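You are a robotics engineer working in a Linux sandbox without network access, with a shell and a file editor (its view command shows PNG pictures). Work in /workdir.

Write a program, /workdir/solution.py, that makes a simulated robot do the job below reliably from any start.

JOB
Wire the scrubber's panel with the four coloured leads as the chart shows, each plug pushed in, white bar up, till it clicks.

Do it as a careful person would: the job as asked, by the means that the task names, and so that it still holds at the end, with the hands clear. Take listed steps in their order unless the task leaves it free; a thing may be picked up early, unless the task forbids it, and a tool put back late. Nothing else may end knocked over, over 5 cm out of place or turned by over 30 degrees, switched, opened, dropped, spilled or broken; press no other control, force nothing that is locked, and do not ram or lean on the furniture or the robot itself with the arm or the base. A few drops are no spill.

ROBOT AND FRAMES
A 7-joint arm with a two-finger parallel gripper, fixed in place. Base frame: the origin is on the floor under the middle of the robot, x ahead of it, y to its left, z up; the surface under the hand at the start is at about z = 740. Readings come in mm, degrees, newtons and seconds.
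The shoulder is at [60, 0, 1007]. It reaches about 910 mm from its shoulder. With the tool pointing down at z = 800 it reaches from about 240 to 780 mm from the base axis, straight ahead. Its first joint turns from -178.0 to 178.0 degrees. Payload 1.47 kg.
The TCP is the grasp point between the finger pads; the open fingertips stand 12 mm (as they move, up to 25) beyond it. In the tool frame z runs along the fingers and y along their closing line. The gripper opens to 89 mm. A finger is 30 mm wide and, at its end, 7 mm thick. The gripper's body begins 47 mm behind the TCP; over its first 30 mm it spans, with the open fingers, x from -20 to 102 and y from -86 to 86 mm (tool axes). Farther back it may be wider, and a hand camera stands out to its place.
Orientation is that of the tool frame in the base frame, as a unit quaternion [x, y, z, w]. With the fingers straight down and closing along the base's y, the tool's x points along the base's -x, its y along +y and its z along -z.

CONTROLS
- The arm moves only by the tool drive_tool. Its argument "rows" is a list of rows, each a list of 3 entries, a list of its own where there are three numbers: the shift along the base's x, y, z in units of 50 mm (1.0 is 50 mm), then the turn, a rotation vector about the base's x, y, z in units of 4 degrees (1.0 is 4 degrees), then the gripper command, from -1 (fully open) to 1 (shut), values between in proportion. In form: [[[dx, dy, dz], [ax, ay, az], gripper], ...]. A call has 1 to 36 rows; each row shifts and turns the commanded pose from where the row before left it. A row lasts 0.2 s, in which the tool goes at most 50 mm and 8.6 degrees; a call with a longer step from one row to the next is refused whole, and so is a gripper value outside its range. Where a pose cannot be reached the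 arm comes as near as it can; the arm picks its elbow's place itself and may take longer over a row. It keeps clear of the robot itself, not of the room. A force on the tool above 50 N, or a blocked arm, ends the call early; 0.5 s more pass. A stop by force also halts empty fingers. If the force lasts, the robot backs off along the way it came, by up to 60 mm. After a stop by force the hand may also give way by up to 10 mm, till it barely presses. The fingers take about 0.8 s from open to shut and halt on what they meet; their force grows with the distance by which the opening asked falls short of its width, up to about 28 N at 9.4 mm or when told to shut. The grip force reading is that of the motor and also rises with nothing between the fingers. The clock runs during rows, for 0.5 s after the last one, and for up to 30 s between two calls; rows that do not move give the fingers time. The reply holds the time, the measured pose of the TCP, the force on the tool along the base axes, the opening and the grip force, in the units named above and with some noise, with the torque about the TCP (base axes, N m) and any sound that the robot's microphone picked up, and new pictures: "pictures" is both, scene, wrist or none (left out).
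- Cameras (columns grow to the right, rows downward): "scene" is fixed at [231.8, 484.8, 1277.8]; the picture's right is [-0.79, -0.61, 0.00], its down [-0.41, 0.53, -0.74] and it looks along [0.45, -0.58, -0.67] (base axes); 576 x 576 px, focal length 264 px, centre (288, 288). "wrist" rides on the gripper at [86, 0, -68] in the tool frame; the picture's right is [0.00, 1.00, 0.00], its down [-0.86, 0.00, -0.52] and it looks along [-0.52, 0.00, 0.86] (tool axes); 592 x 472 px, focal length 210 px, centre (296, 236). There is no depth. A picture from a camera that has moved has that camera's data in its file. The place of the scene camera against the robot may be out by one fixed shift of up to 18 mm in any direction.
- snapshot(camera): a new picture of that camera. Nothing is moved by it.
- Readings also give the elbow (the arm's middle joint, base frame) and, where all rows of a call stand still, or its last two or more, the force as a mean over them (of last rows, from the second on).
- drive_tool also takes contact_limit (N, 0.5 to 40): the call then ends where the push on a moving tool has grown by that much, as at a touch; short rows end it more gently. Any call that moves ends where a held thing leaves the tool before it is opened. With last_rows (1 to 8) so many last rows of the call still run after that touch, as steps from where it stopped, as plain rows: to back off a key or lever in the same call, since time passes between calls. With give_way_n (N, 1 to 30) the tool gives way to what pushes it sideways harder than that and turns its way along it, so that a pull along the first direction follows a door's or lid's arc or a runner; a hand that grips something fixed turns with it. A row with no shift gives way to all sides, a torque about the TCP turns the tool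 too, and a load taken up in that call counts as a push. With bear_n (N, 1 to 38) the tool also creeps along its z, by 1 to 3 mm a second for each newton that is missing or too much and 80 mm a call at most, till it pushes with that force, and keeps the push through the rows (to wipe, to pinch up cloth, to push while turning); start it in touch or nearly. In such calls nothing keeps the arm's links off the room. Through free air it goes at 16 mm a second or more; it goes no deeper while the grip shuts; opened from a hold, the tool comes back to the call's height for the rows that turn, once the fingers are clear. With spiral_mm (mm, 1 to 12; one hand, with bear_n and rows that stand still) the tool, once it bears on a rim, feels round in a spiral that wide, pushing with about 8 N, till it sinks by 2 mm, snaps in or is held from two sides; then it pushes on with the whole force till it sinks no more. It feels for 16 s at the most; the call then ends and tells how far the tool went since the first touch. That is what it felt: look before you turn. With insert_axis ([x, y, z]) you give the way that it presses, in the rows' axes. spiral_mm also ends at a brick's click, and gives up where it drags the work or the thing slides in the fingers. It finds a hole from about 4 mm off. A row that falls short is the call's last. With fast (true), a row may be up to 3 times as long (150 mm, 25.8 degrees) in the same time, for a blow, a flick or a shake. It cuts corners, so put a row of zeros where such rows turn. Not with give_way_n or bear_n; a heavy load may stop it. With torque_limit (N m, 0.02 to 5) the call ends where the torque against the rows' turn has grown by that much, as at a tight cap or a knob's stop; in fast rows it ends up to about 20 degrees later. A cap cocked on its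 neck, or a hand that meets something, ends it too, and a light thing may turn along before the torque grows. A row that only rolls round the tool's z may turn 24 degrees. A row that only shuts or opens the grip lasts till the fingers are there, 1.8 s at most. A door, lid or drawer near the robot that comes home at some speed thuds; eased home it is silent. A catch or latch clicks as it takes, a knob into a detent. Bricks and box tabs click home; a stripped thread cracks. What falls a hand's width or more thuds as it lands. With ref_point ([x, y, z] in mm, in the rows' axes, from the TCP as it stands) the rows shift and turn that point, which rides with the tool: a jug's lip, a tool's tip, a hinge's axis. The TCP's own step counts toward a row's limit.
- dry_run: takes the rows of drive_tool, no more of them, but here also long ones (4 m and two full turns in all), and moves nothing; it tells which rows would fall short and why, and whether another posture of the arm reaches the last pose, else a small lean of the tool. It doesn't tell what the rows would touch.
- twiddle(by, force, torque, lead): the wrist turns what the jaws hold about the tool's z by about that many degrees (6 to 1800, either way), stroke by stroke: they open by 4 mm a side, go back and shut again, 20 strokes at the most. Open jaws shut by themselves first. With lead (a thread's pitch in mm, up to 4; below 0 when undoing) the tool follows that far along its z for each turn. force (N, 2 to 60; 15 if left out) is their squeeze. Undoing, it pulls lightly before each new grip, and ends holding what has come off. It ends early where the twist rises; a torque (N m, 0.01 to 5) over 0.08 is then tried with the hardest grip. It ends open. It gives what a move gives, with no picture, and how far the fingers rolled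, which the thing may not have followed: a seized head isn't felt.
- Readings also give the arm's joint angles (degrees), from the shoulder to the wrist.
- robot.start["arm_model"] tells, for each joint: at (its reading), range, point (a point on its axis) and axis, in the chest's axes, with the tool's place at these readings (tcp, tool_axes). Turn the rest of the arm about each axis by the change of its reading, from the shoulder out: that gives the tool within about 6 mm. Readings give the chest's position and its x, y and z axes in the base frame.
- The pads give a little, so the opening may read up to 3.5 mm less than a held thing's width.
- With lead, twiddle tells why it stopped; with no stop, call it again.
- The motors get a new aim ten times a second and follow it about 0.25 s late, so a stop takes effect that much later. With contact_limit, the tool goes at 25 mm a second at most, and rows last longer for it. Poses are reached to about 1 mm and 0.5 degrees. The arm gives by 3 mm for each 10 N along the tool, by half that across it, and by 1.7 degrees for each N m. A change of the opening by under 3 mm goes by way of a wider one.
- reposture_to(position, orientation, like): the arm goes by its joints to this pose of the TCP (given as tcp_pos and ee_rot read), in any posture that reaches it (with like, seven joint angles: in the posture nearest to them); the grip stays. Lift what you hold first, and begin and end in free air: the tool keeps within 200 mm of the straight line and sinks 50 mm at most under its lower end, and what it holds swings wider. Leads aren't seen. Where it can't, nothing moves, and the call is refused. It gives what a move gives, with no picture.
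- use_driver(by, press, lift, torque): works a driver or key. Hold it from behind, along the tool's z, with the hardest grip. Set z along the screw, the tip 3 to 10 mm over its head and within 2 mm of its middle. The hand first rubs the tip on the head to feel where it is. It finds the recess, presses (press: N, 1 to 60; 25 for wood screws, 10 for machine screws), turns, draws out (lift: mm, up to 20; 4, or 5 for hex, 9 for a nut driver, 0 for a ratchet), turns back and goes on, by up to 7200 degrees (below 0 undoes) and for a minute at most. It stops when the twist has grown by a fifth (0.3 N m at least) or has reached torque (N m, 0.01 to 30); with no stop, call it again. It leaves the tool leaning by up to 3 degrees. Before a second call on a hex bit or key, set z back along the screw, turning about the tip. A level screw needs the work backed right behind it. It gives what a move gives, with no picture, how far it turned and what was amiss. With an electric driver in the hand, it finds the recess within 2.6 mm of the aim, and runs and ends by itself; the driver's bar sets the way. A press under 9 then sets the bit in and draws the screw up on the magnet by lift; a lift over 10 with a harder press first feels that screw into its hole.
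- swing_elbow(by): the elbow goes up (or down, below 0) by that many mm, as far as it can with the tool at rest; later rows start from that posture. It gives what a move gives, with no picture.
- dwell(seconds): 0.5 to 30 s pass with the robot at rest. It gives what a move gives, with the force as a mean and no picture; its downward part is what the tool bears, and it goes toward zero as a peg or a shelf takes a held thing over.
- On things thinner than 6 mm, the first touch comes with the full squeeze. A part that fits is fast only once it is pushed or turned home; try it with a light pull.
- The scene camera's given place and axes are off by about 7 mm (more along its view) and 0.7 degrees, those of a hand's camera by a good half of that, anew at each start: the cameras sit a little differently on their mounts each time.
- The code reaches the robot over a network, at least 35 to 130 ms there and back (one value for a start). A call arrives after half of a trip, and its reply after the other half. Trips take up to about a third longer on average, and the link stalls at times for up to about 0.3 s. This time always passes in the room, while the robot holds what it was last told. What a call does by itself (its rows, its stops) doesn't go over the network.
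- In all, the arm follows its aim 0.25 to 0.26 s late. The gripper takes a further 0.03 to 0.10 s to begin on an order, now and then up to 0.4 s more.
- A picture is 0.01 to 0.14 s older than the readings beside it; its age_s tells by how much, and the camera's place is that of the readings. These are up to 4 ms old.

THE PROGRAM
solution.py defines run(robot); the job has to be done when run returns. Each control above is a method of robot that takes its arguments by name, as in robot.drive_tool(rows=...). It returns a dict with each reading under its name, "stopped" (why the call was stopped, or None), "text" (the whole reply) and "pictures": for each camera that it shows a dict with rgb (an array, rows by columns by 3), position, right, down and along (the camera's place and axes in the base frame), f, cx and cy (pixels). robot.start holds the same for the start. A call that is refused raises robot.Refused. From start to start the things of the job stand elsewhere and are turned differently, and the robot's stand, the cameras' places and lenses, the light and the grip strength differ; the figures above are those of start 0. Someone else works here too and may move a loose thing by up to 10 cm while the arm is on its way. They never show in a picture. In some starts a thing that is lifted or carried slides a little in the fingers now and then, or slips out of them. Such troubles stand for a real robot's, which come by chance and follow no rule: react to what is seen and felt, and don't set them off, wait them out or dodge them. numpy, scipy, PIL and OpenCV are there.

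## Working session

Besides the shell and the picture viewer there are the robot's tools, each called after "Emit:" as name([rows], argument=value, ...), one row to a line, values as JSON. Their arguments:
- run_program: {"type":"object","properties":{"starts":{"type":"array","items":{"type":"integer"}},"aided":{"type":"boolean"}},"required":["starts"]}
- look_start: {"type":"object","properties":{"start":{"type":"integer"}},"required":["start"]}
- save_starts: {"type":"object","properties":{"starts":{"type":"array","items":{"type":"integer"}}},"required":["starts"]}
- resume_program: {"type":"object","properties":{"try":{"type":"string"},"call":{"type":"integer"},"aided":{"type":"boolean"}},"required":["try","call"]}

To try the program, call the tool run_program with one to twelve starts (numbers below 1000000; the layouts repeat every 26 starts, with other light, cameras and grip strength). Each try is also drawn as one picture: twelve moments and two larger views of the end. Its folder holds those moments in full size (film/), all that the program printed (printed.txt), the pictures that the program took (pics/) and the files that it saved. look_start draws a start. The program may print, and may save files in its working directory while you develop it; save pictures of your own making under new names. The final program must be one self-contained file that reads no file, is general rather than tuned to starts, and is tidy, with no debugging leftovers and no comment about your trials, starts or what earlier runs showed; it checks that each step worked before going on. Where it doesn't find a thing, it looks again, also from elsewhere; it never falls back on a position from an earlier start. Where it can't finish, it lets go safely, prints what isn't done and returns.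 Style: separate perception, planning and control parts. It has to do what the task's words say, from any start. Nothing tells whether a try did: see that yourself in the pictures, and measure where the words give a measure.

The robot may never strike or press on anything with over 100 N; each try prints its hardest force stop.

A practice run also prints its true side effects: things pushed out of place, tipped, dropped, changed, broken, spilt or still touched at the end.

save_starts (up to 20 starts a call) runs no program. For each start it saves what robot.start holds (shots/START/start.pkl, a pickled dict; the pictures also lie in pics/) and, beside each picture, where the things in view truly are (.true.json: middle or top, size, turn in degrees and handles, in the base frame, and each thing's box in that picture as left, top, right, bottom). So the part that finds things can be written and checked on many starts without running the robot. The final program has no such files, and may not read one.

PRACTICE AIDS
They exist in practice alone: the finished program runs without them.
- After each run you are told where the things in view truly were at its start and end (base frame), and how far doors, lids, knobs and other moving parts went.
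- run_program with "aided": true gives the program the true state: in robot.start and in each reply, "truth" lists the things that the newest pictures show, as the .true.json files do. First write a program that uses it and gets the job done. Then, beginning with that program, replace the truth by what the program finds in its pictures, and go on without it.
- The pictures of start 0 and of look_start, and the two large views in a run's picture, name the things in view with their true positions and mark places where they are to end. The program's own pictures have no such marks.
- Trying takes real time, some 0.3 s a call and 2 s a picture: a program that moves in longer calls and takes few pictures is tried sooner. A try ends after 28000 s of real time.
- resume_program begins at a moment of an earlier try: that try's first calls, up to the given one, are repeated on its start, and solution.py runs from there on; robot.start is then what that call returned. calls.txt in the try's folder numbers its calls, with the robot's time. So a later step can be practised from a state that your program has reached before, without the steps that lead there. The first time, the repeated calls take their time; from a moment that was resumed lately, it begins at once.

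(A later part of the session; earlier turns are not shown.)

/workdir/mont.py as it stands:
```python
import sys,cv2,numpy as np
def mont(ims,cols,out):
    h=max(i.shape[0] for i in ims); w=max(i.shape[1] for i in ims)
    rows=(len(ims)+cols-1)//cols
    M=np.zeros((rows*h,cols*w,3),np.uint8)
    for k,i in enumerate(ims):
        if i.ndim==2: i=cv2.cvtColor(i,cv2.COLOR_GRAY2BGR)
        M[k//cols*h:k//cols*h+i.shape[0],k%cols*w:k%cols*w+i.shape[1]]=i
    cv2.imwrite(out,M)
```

View /workdir/v/a.png

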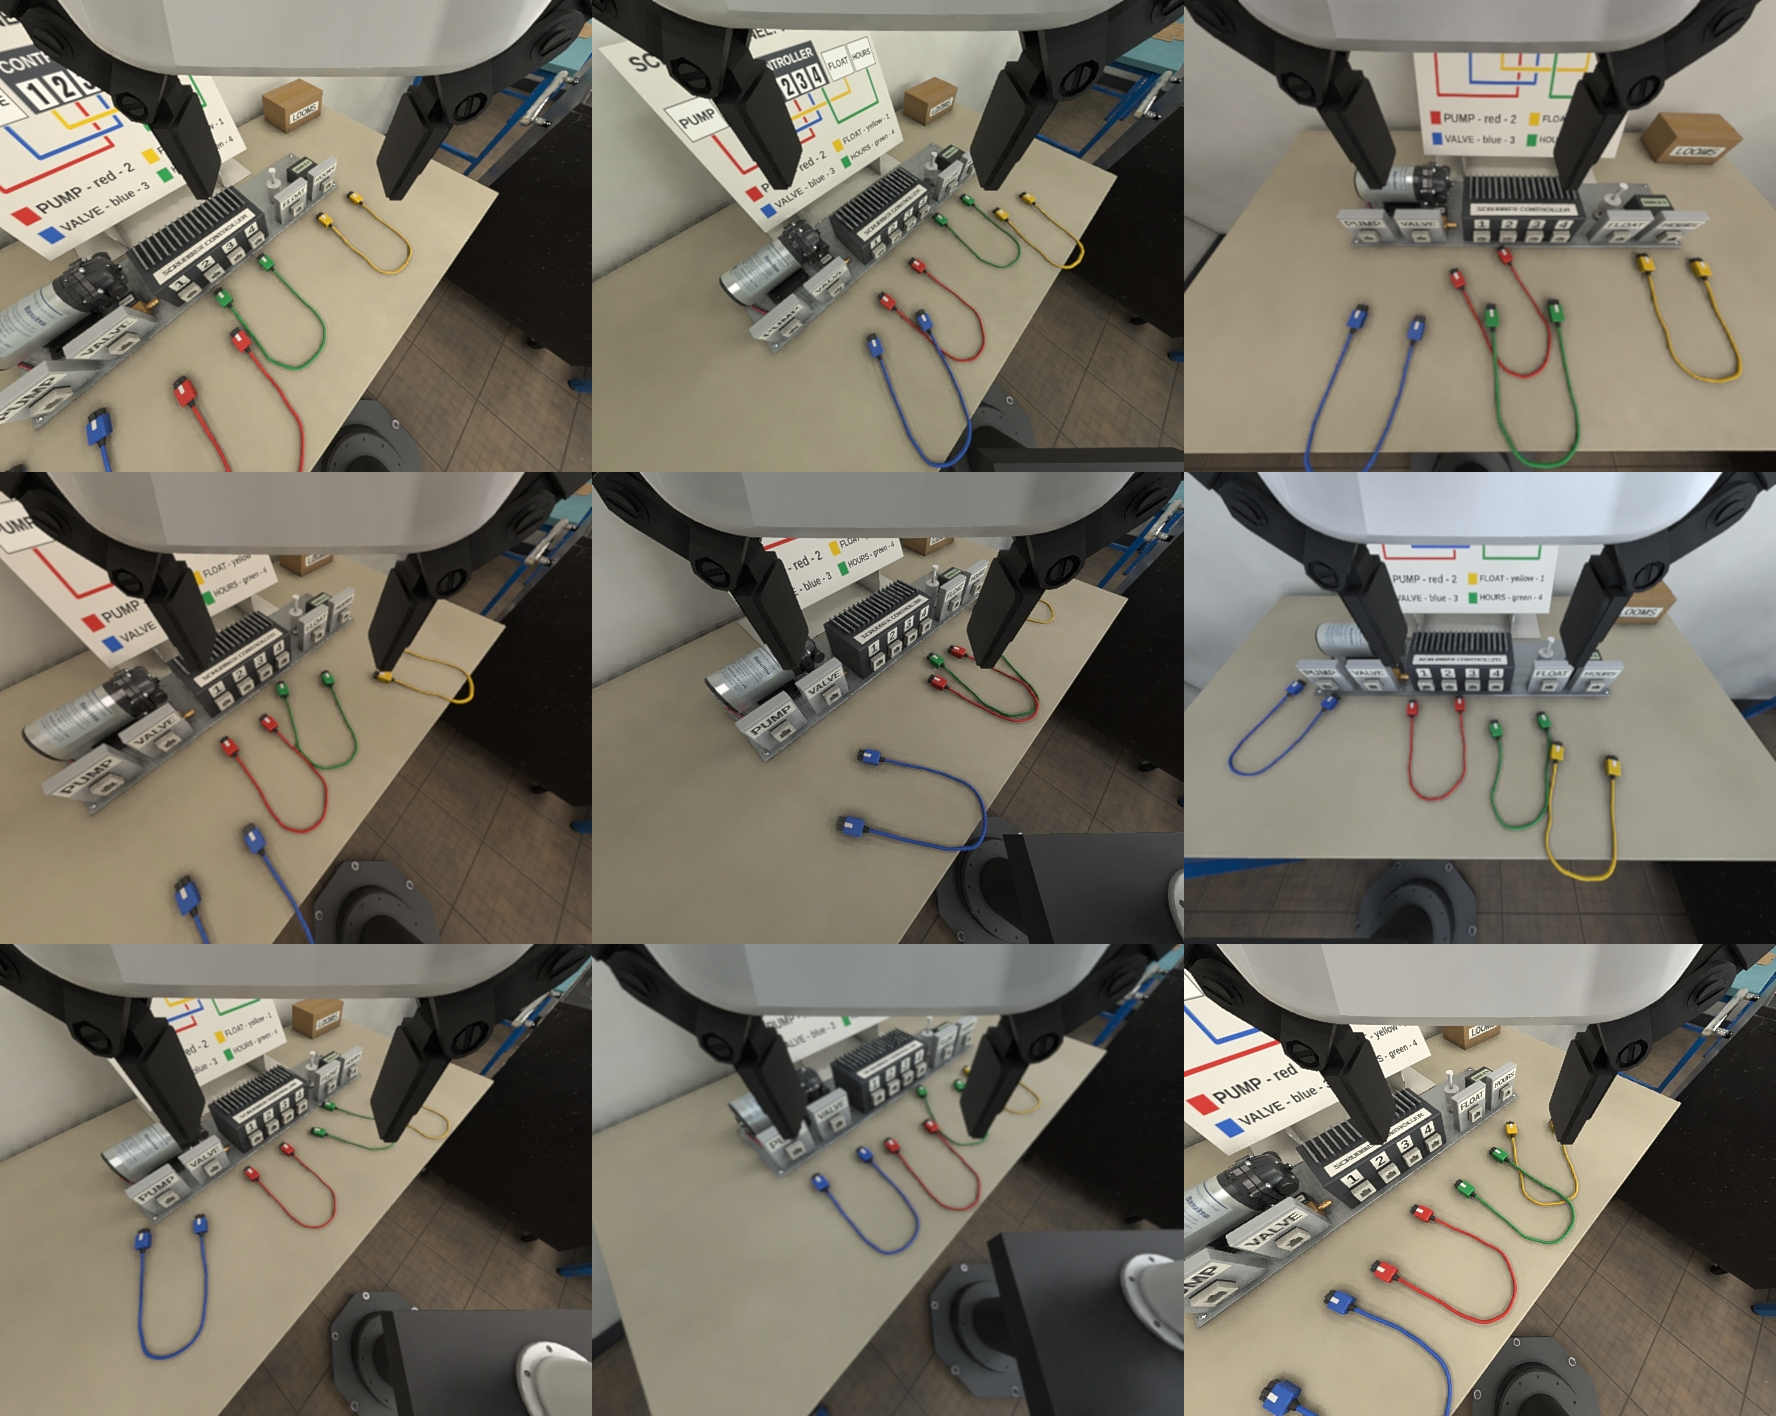

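View /workdir/v/b.png

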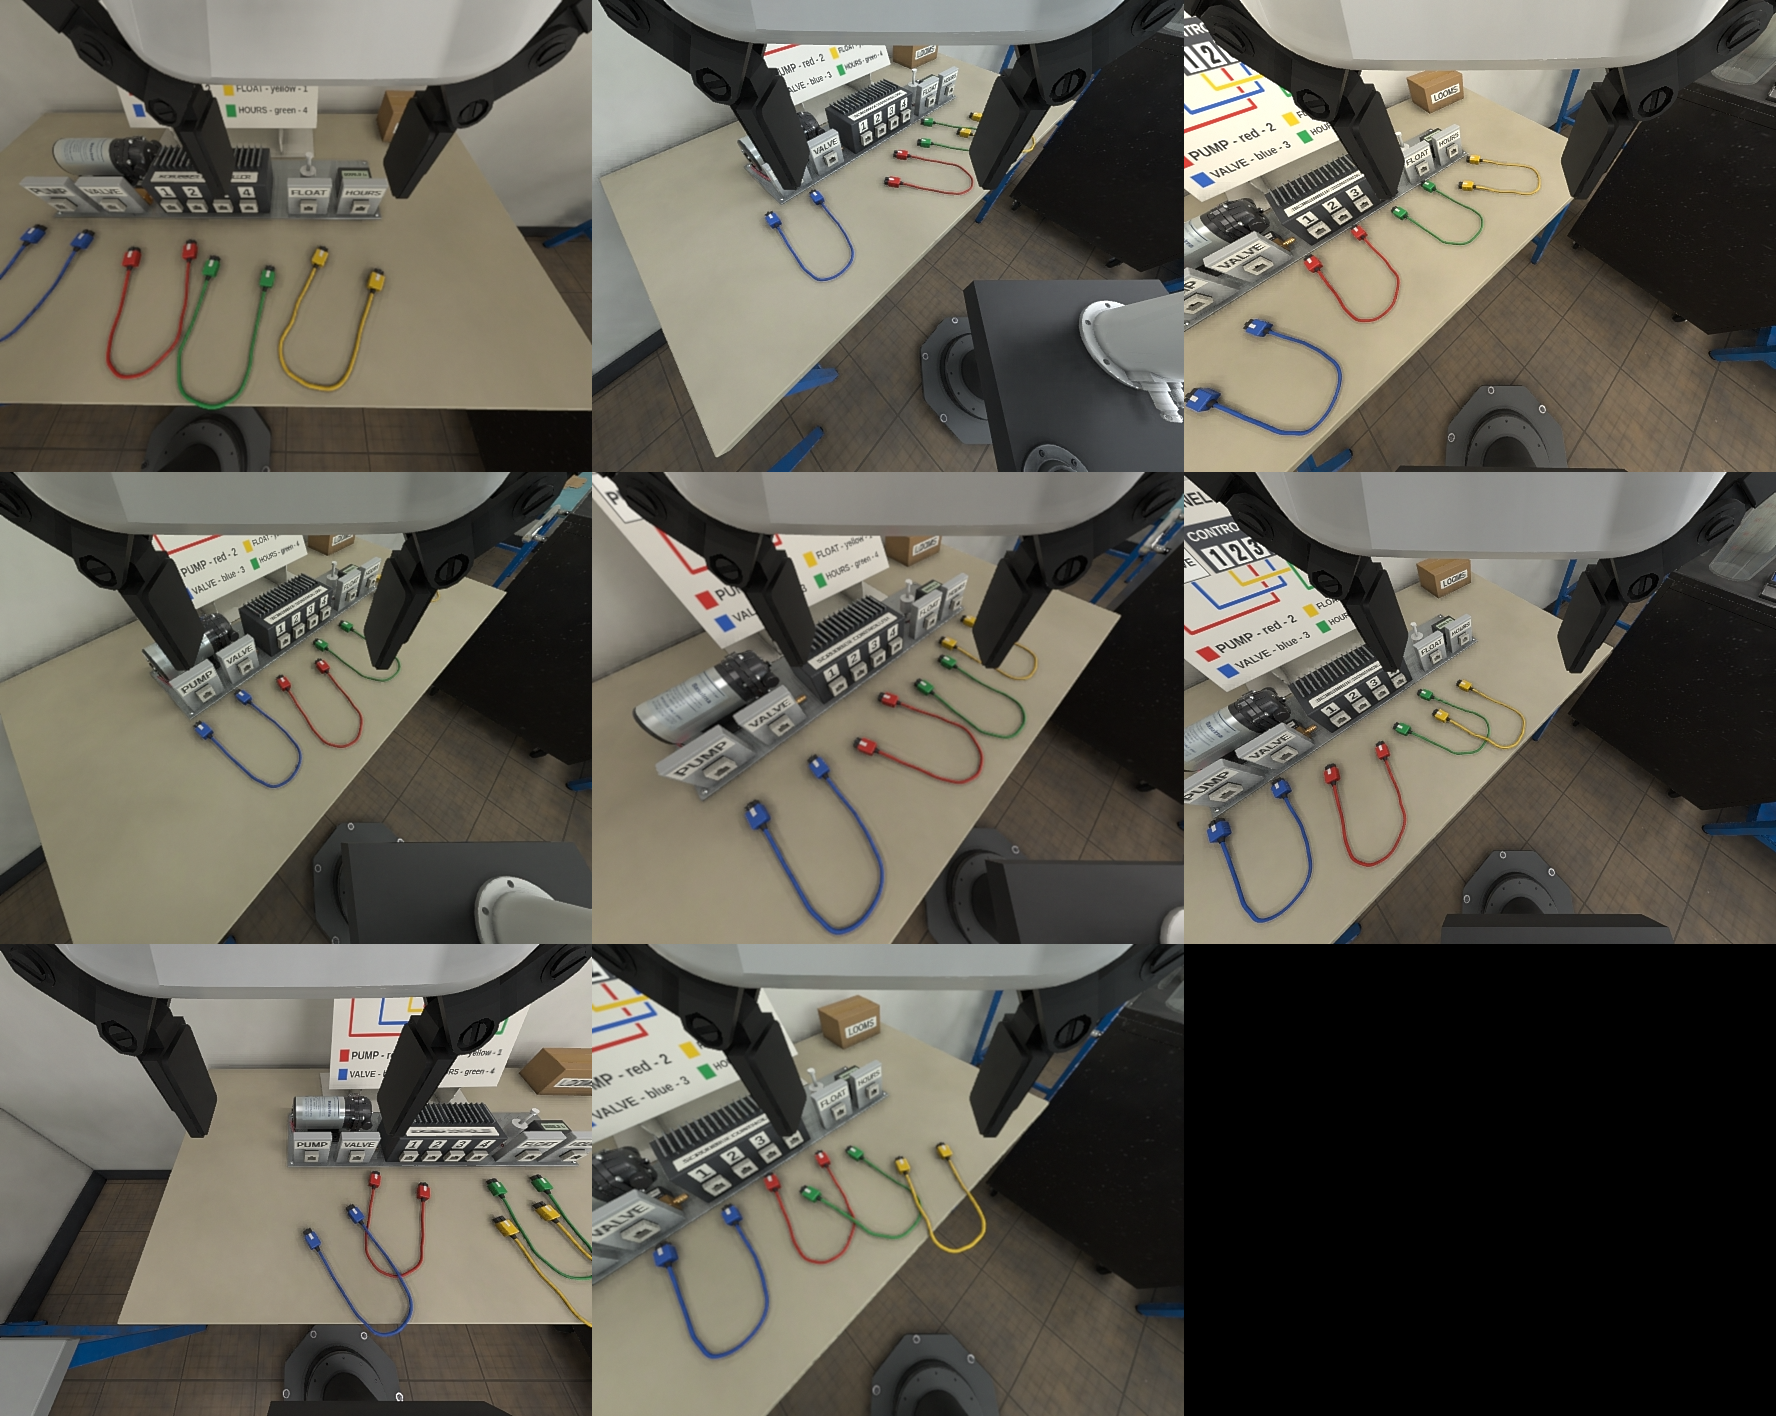

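```bash
cd /workdir; python3 -c "
import json
for i in range(26):
    T={}
    for c in ('wrist','scene'):
        for t in json.load(open(f'shots/{i}/pics/000_{c}.true.json'))['things']:
            T[(t['name'],tuple(t['centre']))]=t
    print(i,sorted(set(k[0] for k in T if 'plug' not in k[0] and 'lead' not in k[0])),' '.join('%s(%d,%d,%d|%d,t%d,%d-%d)'%(k[0][0],*k[1],t['yaw'],t['tilt'],*t['foot_top_z']) for k,t in sorted(T.items()) if 'plug' in k[0]))
"
cat > base.py <<'E'
import numpy as np, cv2
from scipy.spatial.transform import Rotation as Rot
def toolR(yaw,pitch=0):
    # yaw: heading of "forward" ; pitch>0 leans the tool back (fingers point forward)
    R0=np.diag([-1.,1,-1])
    return Rot.from_euler('z',yaw,degrees=True).as_matrix()@Rot.from_euler('y',-pitch,degrees=True).as_matrix()@R0
class Arm:
    def __init__(s,robot):
        s.r=robot; s.last=robot.start; s.p=np.array(s.last['tcp_pos']); s.R=Rot.from_quat(s.last['ee_rot']).as_matrix(); s.g=-1
    def go(s,p,R=None,g=None,step=40,pics=None,hold=0,**kw):
        R=s.R if R is None else R
        if g is not None: s.g=g
        d=np.array(p,float)-s.p; rv=Rot.from_matrix(R@s.R.T).as_rotvec(degrees=True)
        n=int(max(1,np.ceil(np.linalg.norm(d)/step),np.ceil(np.linalg.norm(rv)/7)))
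        rows=[[list(d/n/50),list(rv/n/4),s.g]]*n+[[[0,0,0],[0,0,0],s.g]]*hold
        if pics: kw['pictures']=pics
        s.last=s.r.drive_tool(rows=rows,**kw); s.p=np.array(p,float); s.R=R
        print('go',np.round(p,1),'->',s.last['text'].replace('\n',' | ')[:700])
        return s.last
E
cat base.py > solution.py; cat >> solution.py <<'E'
def run(robot):
    a=Arm(robot)
    a.go([520,20,950],toolR(0,20),pics='both',hold=2)
    a.go([500,20,880],toolR(0,30),pics='wrist',hold=2)
    a.go([530,20,850],toolR(0,30),pics='both',hold=2)
    a.go([530,170,850],toolR(0,30),pics='wrist',hold=2)
    a.go([530,-170,850],toolR(0,30),pics='wrist',hold=2)
    a.go([530,-170,830],toolR(0,10),pics='wrist',hold=2)
    a.go([489,316,830],toolR(0,0),pics='wrist',hold=2)
    a.go([489,316,790],toolR(0,0),pics='both',hold=2)
    a.go([489,316,790],toolR(0,0),g=0,pics='both',hold=2)
    a.go([489,316,790],toolR(0,0),g=0.5,pics='both',hold=2)
    a.go([489,316,790],toolR(0,0),g=1,pics='both',hold=2)
    a.go([450,116,950],toolR(0,0),g=1,pics='both',hold=2)
    a.go([450,20,950],toolR(0,45),g=1,pics='both',hold=2)
E
```

```text
0 [] b(477,213,748|178,t90,740-756) b(489,316,748|173,t90,740-756) g(460,-185,748|177,t89,740-757) g(464,-76,748|-66,t90,740-756) r(429,3,748|146,t90,740-756) r(494,84,748|145,t90,740-756) y(524,-138,748|-179,t90,740-756) y(531,-241,748|180,t90,740-756)
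1 ['wiring chart'] b(417,3,748|164,t90,740-756) b(456,99,748|158,t90,740-756) g(487,-283,748|-159,t90,740-756) g(521,-381,748|-163,t90,740-756) r(478,-52,748|-149,t90,740-756) r(527,-143,748|-148,t90,740-756) y(525,-569,748|175,t90,740-756) y(531,-465,748|172,t90,740-756)
2 [] b(182,631,748|-119,t90,740-756) b(273,580,748|-115,t90,740-756) g(495,422,748|-128,t90,740-756) g(515,320,748|-30,t90,740-756) r(314,482,748|-112,t90,740-756) r(409,439,748|-114,t90,740-756) y(648,225,748|-170,t90,740-756) y(675,124,748|-166,t90,740-756)
3 [] b(290,561,748|-142,t90,740-756) b(355,479,748|-137,t90,740-756) g(519,283,748|-165,t90,740-756) g(544,182,748|-170,t90,740-756) r(415,421,748|-158,t90,740-756) r(448,322,748|-157,t90,740-756) y(612,270,748|-116,t90,740-756) y(650,173,748|74,t90,740-756)
4 [] b(424,432,748|40,t90,740-756) b(491,353,748|13,t90,740-756) g(573,207,749|-150,t87,739-758) g(630,118,748|-168,t90,740-756) r(425,290,748|-48,t90,740-756) r(527,269,748|-114,t90,740-756) y(578,60,748|-166,t90,740-756) y(645,-20,748|-140,t90,740-756)
5 [] b(285,562,748|-107,t90,740-756) b(385,531,748|-103,t90,740-756) g(498,228,748|68,t90,740-756) g(600,213,748|61,t90,740-756) r(415,415,748|-120,t90,740-756) r(501,357,748|-119,t90,740-756) y(574,123,748|-127,t90,740-756) y(655,59,748|-77,t90,740-756)
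6 [] b(358,600,748|-160,t90,740-756) b(394,503,748|-155,t90,740-756) g(541,263,748|67,t90,740-756) g(629,207,748|-123,t90,740-756) r(444,416,748|-131,t90,740-756) r(518,344,748|-130,t90,740-756) y(595,141,748|177,t90,740-756) y(650,53,748|-124,t90,740-756)
7 [] b(291,472,748|-107,t90,740-756) b(391,442,748|-102,t90,740-756) g(551,242,748|-126,t90,740-756) g(633,179,748|-130,t90,740-756) r(405,359,748|-108,t90,740-756) r(501,320,748|-108,t90,740-756) y(699,115,748|-153,t90,740-756) y(753,26,748|-149,t90,740-756)
8 [] b(239,480,748|-141,t90,740-756) b(306,400,749|-140,t87,739-758) g(592,322,748|-172,t90,740-756) g(604,219,748|-176,t90,740-756) r(393,485,748|-167,t90,740-756) r(417,384,748|-177,t90,740-756) y(585,136,748|-135,t90,740-756) y(676,84,748|-107,t90,740-756)
9 [] b(216,608,748|-144,t90,740-756) b(276,523,748|-140,t90,740-756) g(460,377,748|-134,t90,740-756) g(533,303,748|-138,t90,740-756) r(318,411,748|-133,t90,740-756) r(389,335,748|-132,t90,740-756) y(640,175,748|-145,t90,740-756) y(707,94,748|-142,t90,740-756)
10 [] b(318,396,748|-152,t90,740-756) b(361,302,748|-156,t89,740-757) g(602,238,748|-140,t90,740-756) g(667,156,748|-144,t90,740-756) r(399,374,748|-126,t90,740-756) r(477,305,748|-123,t90,740-756) y(619,79,748|-161,t90,740-756) y(673,-10,748|-140,t90,740-756)
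11 ['wiring chart'] b(418,83,748|-180,t90,740-756) b(436,186,748|157,t90,740-756) g(437,-42,748|-176,t88,740-757) g(445,-153,748|-175,t90,740-756) r(505,19,748|-151,t90,740-756) r(554,-73,748|-144,t90,740-756) y(527,-450,748|173,t90,740-756) y(537,-347,748|169,t90,740-756)
12 [] b(246,435,748|-154,t90,740-756) b(310,353,748|-138,t90,740-756) g(582,321,748|-157,t90,740-756) g(612,221,748|-169,t90,740-756) r(454,414,748|-135,t90,740-756) r(502,344,748|-134,t90,740-756) y(620,95,748|-123,t90,740-756) y(715,52,748|-112,t90,740-756)
13 [] b(175,460,748|-101,t90,740-756) b(277,437,748|-98,t90,740-756) g(494,299,748|81,t90,740-756) g(545,166,748|-161,t90,740-756) r(433,302,748|-93,t90,740-756) r(521,246,748|66,t90,740-756) y(677,155,748|-113,t90,740-756) y(776,122,748|-126,t90,740-756)
14 [] b(554,95,748|162,t90,740-756) b(594,191,748|157,t90,740-756) g(488,-275,748|4,t90,740-756) g(508,-377,748|-32,t90,740-756) r(538,-93,748|-170,t90,740-756) r(550,-196,748|-169,t90,740-756) y(412,-491,748|175,t90,740-756) y(440,-391,748|138,t90,740-756)
15 [] b(275,657,748|-164,t90,740-756) b(304,557,748|-159,t90,740-756) g(547,313,748|-107,t90,740-756) g(644,278,748|-117,t90,740-756) r(421,469,748|-134,t90,740-756) r(491,392,748|-133,t90,740-756) y(657,136,748|-147,t90,740-756) y(715,87,748|-141,t90,740-756)
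16 [] b(256,533,748|-141,t90,740-756) b(322,452,748|-136,t90,740-756) g(524,318,748|13,t90,740-756) g(547,216,748|13,t90,740-756) r(345,396,748|-145,t90,740-756) r(400,308,748|-143,t90,740-756) y(610,177,748|-162,t90,740-756) y(651,81,748|-158,t90,740-756)
17 [] b(240,432,748|-111,t90,740-756) b(337,394,748|-107,t90,740-756) g(519,223,748|-91,t90,740-756) g(597,155,748|-131,t89,740-757) r(376,340,748|-112,t90,740-756) r(470,295,748|-111,t90,740-756) y(668,125,748|-175,t90,740-756) y(679,22,748|-149,t90,740-756)
18 [] b(518,96,748|178,t90,740-756) b(530,199,748|174,t90,740-756) g(445,-268,748|166,t90,740-756) g(464,-166,748|164,t90,740-756) r(481,-16,748|-165,t90,740-756) r(497,-118,748|-159,t90,740-756) y(442,-455,748|153,t90,740-756) y(486,-360,748|150,t90,740-756)
19 [] b(295,618,748|-142,t90,740-756) b(358,536,748|-138,t90,740-756) g(562,267,748|-97,t90,740-756) g(664,248,748|-103,t90,740-756) r(409,358,748|-100,t90,740-756) r(510,334,748|-99,t90,740-756) y(608,146,749|-118,t87,739-758) y(693,92,748|-134,t90,740-756)
20 [] b(250,508,748|-106,t90,740-756) b(350,480,748|-101,t90,740-756) g(603,283,748|-121,t90,740-756) g(690,227,748|-125,t90,740-756) r(471,436,748|-130,t90,740-756) r(547,365,748|-129,t90,740-756) y(692,127,748|-104,t90,740-756) y(795,111,748|-100,t90,740-756)
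21 [] b(351,475,748|-131,t90,740-756) b(429,407,748|-126,t90,740-756) g(590,228,748|-134,t90,740-756) g(663,153,748|-138,t90,740-756) r(466,321,748|-148,t90,740-756) r(516,230,748|-147,t90,740-756) y(808,29,748|-103,t90,740-756) y(911,15,748|-99,t90,740-756)
22 [] b(217,558,748|-137,t90,740-756) b(287,482,748|-133,t90,740-756) g(450,297,748|-131,t90,740-756) g(519,241,748|-135,t90,740-756) r(324,407,748|-108,t90,740-756) r(420,368,748|-110,t90,740-756) y(578,231,748|-134,t90,740-756) y(660,166,748|-130,t90,740-756)
23 [] b(287,624,748|-136,t90,740-756) b(359,549,748|-132,t90,740-756) g(490,334,748|-113,t90,740-756) g(586,294,748|-115,t90,740-756) r(386,459,748|-147,t90,740-756) r(436,369,748|-146,t90,740-756) y(525,249,748|-120,t89,740-756) y(615,197,748|129,t90,740-756)
24 [] b(404,143,748|-131,t90,740-756) b(455,52,748|-149,t90,740-756) g(515,-265,748|-172,t90,740-756) g(525,-369,748|152,t90,740-756) r(506,-102,748|166,t90,740-756) r(537,-2,748|154,t90,740-756) y(428,-241,748|-59,t90,740-756) y(459,-340,748|-162,t89,740-757)
25 [] b(388,521,748|-140,t90,740-756) b(456,442,748|-135,t90,740-756) g(498,310,749|-120,t88,740-758) g(594,236,748|-115,t90,740-756) r(522,390,748|-124,t90,740-756) r(578,302,748|-136,t90,740-756) y(562,139,749|-162,t87,739-758) y(599,49,748|-169,t90,740-756)
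```

Emit:
run_program(starts=[0], aided=true)

```text
start 0: the program ran to its end; ended at 26 s after 13 calls; force stops 0; side effects: none; picture: runs/003_start0/film.png
truly, at the start (base frame, mm): red lead middle [372.0, 116.0, 743.0]; red plug middle [494.0, 84.0, 748.0], turned 145.0 degrees; red plug middle [429.0, 3.0, 748.0], turned 146.0 degrees; blue lead middle [369.0, 279.0, 743.0]; blue plug middle [489.0, 316.0, 748.0], turned 173.0 degrees; blue plug middle [477.0, 213.0, 748.0], turned 178.0 degrees; yellow lead middle [413.0, -197.0, 743.0]; yellow plug middle [524.0, -138.0, 748.0], turned -179.0 degrees; yellow plug middle [531.0, -241.0, 748.0], turned 180.0 degrees; green lead middle [347.0, -126.0, 745.0]; green plug middle [464.0, -76.0, 748.0], turned -66.0 degrees; green plug middle [460.0, -185.0, 748.0], turned 177.0 degrees
truly, at the end (base frame, mm): red lead middle [372.0, 116.0, 743.0]; red plug middle [494.0, 84.0, 748.0], turned 145.0 degrees; red plug middle [429.0, 3.0, 748.0], turned 146.0 degrees; blue lead middle [369.0, 279.0, 743.0]; blue plug middle [489.0, 316.0, 748.0], turned 173.0 degrees; blue plug middle [477.0, 213.0, 748.0], turned 178.0 degrees; yellow lead middle [413.0, -197.0, 743.0]; yellow plug middle [524.0, -138.0, 748.0], turned -179.0 degrees; yellow plug middle [531.0, -241.0, 748.0], turned 180.0 degrees; green lead middle [347.0, -126.0, 745.0]; green plug middle [464.0, -76.0, 748.0], turned -66.0 degrees; green plug middle [460.0, -185.0, 748.0], turned 177.0 degrees; wiring chart middle [859.0, -54.0, 910.0], turned -91.0 degrees
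0, 1.0]]
go [489 316 790] -> time_s: 17.9 | tcp_pos: [490.1, 315.9, 791.2] | ee_rot: [0.003, 1.0, 0.0, 0.002] | contact_force: [-0.9, 0.2, 0.6] | mean force: [-0.03, 0.05, 0.01] | torque: [-0.03, 0.03, -0.03] | finger_gap: 43.7 | grip_force: 0.1 | joint angles: [158.9, -53.8, -111.6, 109.1, -58.7, 61.7, -106.8] | elbow: [309.0, -43.6, 1165.1] | joints allow a turn about the tool's z of: [290.0, -70.0] | chest position: [0.0, 0.2, 1006.9] | chest axes: [[1.0, 0.0, 0.0], [0.0, 1.0, 0.0], [0.0, 0.0, 1.0]]
go [489 316 790] -> time_s: 19.4 | tcp_pos: [490.1, 315.9, 791.1] | ee_rot: [0.003, 1.0, 0.0, 0.002] | contact_force: [0.2, -0.4, -0.3] | mean force: [0.06, 0.1, 0.26] | torque: [0.0, 0.01, 0.02] | finger_gap: 22.2 | grip_force: 0.1 | joint angles: [158.9, -53.8, -111.6, 109.1, -58.7, 61.7, -106.8] | elbow: [309.0, -43.6, 1165.1] | joints allow a turn about the tool's z of: [290.0, -70.0] | chest position: [0.0, 0.2, 1006.9] | chest axes: [[1.0, 0.0, 0.0], [0.0, 1.0, 0.0], [0.0, 0.0, 1.0]]
go [489 316 790] -> time_s: 21.1 | tcp_pos: [490.1, 315.9, 791.2] | ee_rot: [0.003, 1.0, 0.0, 0.002] | contact_force: [0.1, 0.0, -0.2] | mean force: [0.0, -0.07, 0.02] | torque: [-0.01, -0.01, 0.0] | finger_gap: 0.2 | grip_force: 20.9 | joint angles: [158.9, -53.8, -111.6, 109.1, -58.7, 61.7, -106.8] | elbow: [309.0, -43.6, 1165.1] | joints allow a turn about the tool's z of: [290.0, -70.0] | chest position: [0.0, 0.2, 1006.9] | chest axes: [[1.0, 0.0, 0.0], [0.0, 1.0, 0.0], [0.0, 0.0, 1.0]]
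go [450 116 950] -> time_s: 23.5 | tcp_pos: [449.3, 116.2, 951.1] | ee_rot: [0.003, 1.0, 0.0, 0.002] | contact_force: [1.0, -0.3, 0.7] | mean force: [-0.55, -0.48, 0.56] | torque: [0.01, -0.01, 0.05] | finger_gap: 0.2 | grip_force: 21.1 | joint angles: [102.2, -47.4, -69.7, 128.2, -45.2, 77.3, -126.6] | elbow: [150.1, -187.1, 1217.3] | joints allow a turn about the tool's z of: [330.0, -60.0] | chest position: [0.0, 0.2, 1006.9] | chest axes: [[1.0, 0.0, 0.0], [0.0, 1.0, 0.0], [0.0, 0.0, 1.0]]
go [450  20 950] -> time_s: 26.0 | tcp_pos: [449.9, 20.1, 950.3] | ee_rot: [0.001, 0.924, -0.001, 0.382] | contact_force: [-0.6, -0.4, 0.3] | mean force: [0.09, 0.29, 0.05] | torque: [0.01, -0.02, 0.01] | finger_gap: 0.2 | grip_force: 21.0 | joint angles: [60.3, -68.9, -60.4, 164.2, -97.5, 51.0, -114.6] | elbow: [-31.5, -253.0, 1136.6] | joints allow a turn about the tool's z of: [300.0, -60.0] | chest position: [0.0, 0.2, 1006.9] | chest axes: [[1.0, 0.0, 0.0], [0.0, 1.0, 0.0], [0.0, 0.0, 1.0]]
```

```bash
cd /workdir; ls -R runs/003_start0; cat runs/003_start0/calls.txt | cut -c1-200; cut -c1-130 runs/003_start0/printed.txt
```

```text
runs/003_start0:
calls.txt
film
film.png
pics
printed.txt
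solution.py

runs/003_start0/film:
00_0s.png
01_2s.png
02_5s.png
03_11s.png
04_16s.png
05_18s.png
06_18s.png
07_19s.png
08_21s.png
09_24s.png
10_26s.png
11_26s.png

runs/003_start0/pics:
000_scene.json
000_scene.png
000_wrist.json
000_wrist.png
001_scene.json
001_scene.png
001_wrist.json
001_wrist.png
002_wrist.json
002_wrist.png
003_scene.json
003_scene.png
003_wrist.json
003_wrist.png
004_wrist.json
004_wrist.png
005_wrist.json
005_wrist.png
006_wrist.json
006_wrist.png
008_wrist.json
008_wrist.png
009_scene.json
009_scene.png
009_wrist.json
009_wrist.png
010_scene.json
010_scene.png
010_wrist.json
010_wrist.png
011_scene.json
011_scene.png
011_wrist.json
011_wrist.png
012_scene.json
012_scene.png
012_wrist.json
012_wrist.png
013_scene.json
013_scene.png
013_wrist.json
013_wrist.png
014_scene.json
014_scene.png
014_wrist.json
014_wrist.png
1 2.0 s drive_tool
2 3.5 s drive_tool
3 4.9 s drive_tool
4 6.7 s drive_tool
5 9.6 s drive_tool
6 11.2 s drive_tool
7 14.8 s drive_tool
8 16.1 s drive_tool
9 17.9 s drive_tool
10 19.4 s drive_tool
11 21.1 s drive_tool
12 23.5 s drive_tool
13 26.0 s drive_tool
go [520  20 950] -> time_s: 2.0 | tcp_pos: [521.1, 18.3, 951.0] | ee_rot: [0.0, 0.985, -0.001, 0.173] | contact_force: [-0.5, 0.0,
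go [500  20 880] -> time_s: 3.5 | tcp_pos: [499.2, 19.1, 882.4] | ee_rot: [0.002, 0.966, -0.001, 0.259] | contact_force: [0.7, 0.2
go [530  20 850] -> time_s: 4.9 | tcp_pos: [529.8, 20.7, 851.8] | ee_rot: [0.002, 0.966, -0.001, 0.259] | contact_force: [0.2, 0.3
go [530 170 850] -> time_s: 6.7 | tcp_pos: [529.3, 168.6, 852.0] | ee_rot: [0.002, 0.966, -0.001, 0.259] | contact_force: [-0.5, -
go [ 530 -170  850] -> time_s: 9.6 | tcp_pos: [531.5, -171.6, 849.7] | ee_rot: [0.001, 0.966, 0.0, 0.259] | contact_force: [0.0, -
go [ 530 -170  830] -> time_s: 11.2 | tcp_pos: [530.9, -170.5, 830.6] | ee_rot: [0.001, 0.996, 0.0, 0.087] | contact_force: [-0.5,
go [489 316 830] -> time_s: 14.8 | tcp_pos: [488.4, 315.6, 829.9] | ee_rot: [0.003, 1.0, 0.0, 0.002] | contact_force: [0.3, -0.3, 
go [489 316 790] -> time_s: 16.1 | tcp_pos: [490.1, 315.9, 791.0] | ee_rot: [0.003, 1.0, 0.0, 0.002] | contact_force: [-0.2, 0.8, 
go [489 316 790] -> time_s: 17.9 | tcp_pos: [490.1, 315.9, 791.2] | ee_rot: [0.003, 1.0, 0.0, 0.002] | contact_force: [-0.9, 0.2, 
go [489 316 790] -> time_s: 19.4 | tcp_pos: [490.1, 315.9, 791.1] | ee_rot: [0.003, 1.0, 0.0, 0.002] | contact_force: [0.2, -0.4, 
go [489 316 790] -> time_s: 21.1 | tcp_pos: [490.1, 315.9, 791.2] | ee_rot: [0.003, 1.0, 0.0, 0.002] | contact_force: [0.1, 0.0, -
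go [450 116 950] -> time_s: 23.5 | tcp_pos: [449.3, 116.2, 951.1] | ee_rot: [0.003, 1.0, 0.0, 0.002] | contact_force: [1.0, -0.3, 
go [450  20 950] -> time_s: 26.0 | tcp_pos: [449.9, 20.1, 950.3] | ee_rot: [0.001, 0.924, -0.001, 0.382] | contact_force: [-0.6, -
```

View /workdir/runs/003_start0/film.png

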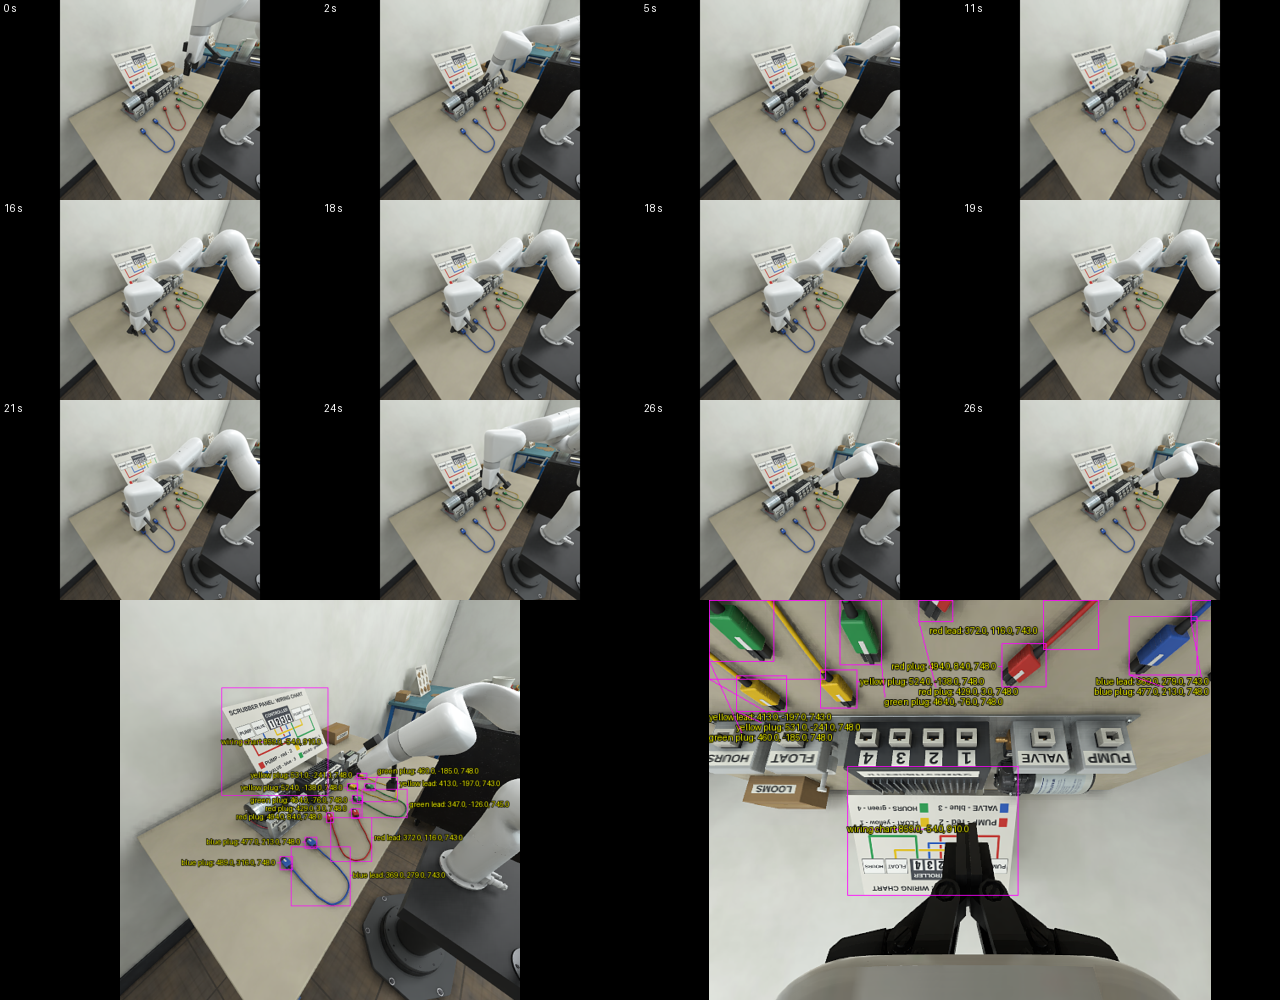

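```bash
cd /workdir; python3 -c "
from mont import *
P='runs/003_start0/pics/'
f=lambda i: cv2.resize(cv2.imread(P+'%03d_wrist.png'%i)[::-1,::-1],None,fx=1.5,fy=1.5,interpolation=cv2.INTER_CUBIC)
mont([f(i) for i in (3,4,5,6)],2,'v/a.png')
mont([f(i) for i in (8,9,11,14)],2,'v/b.png')
"
```

```text
(no output)
```

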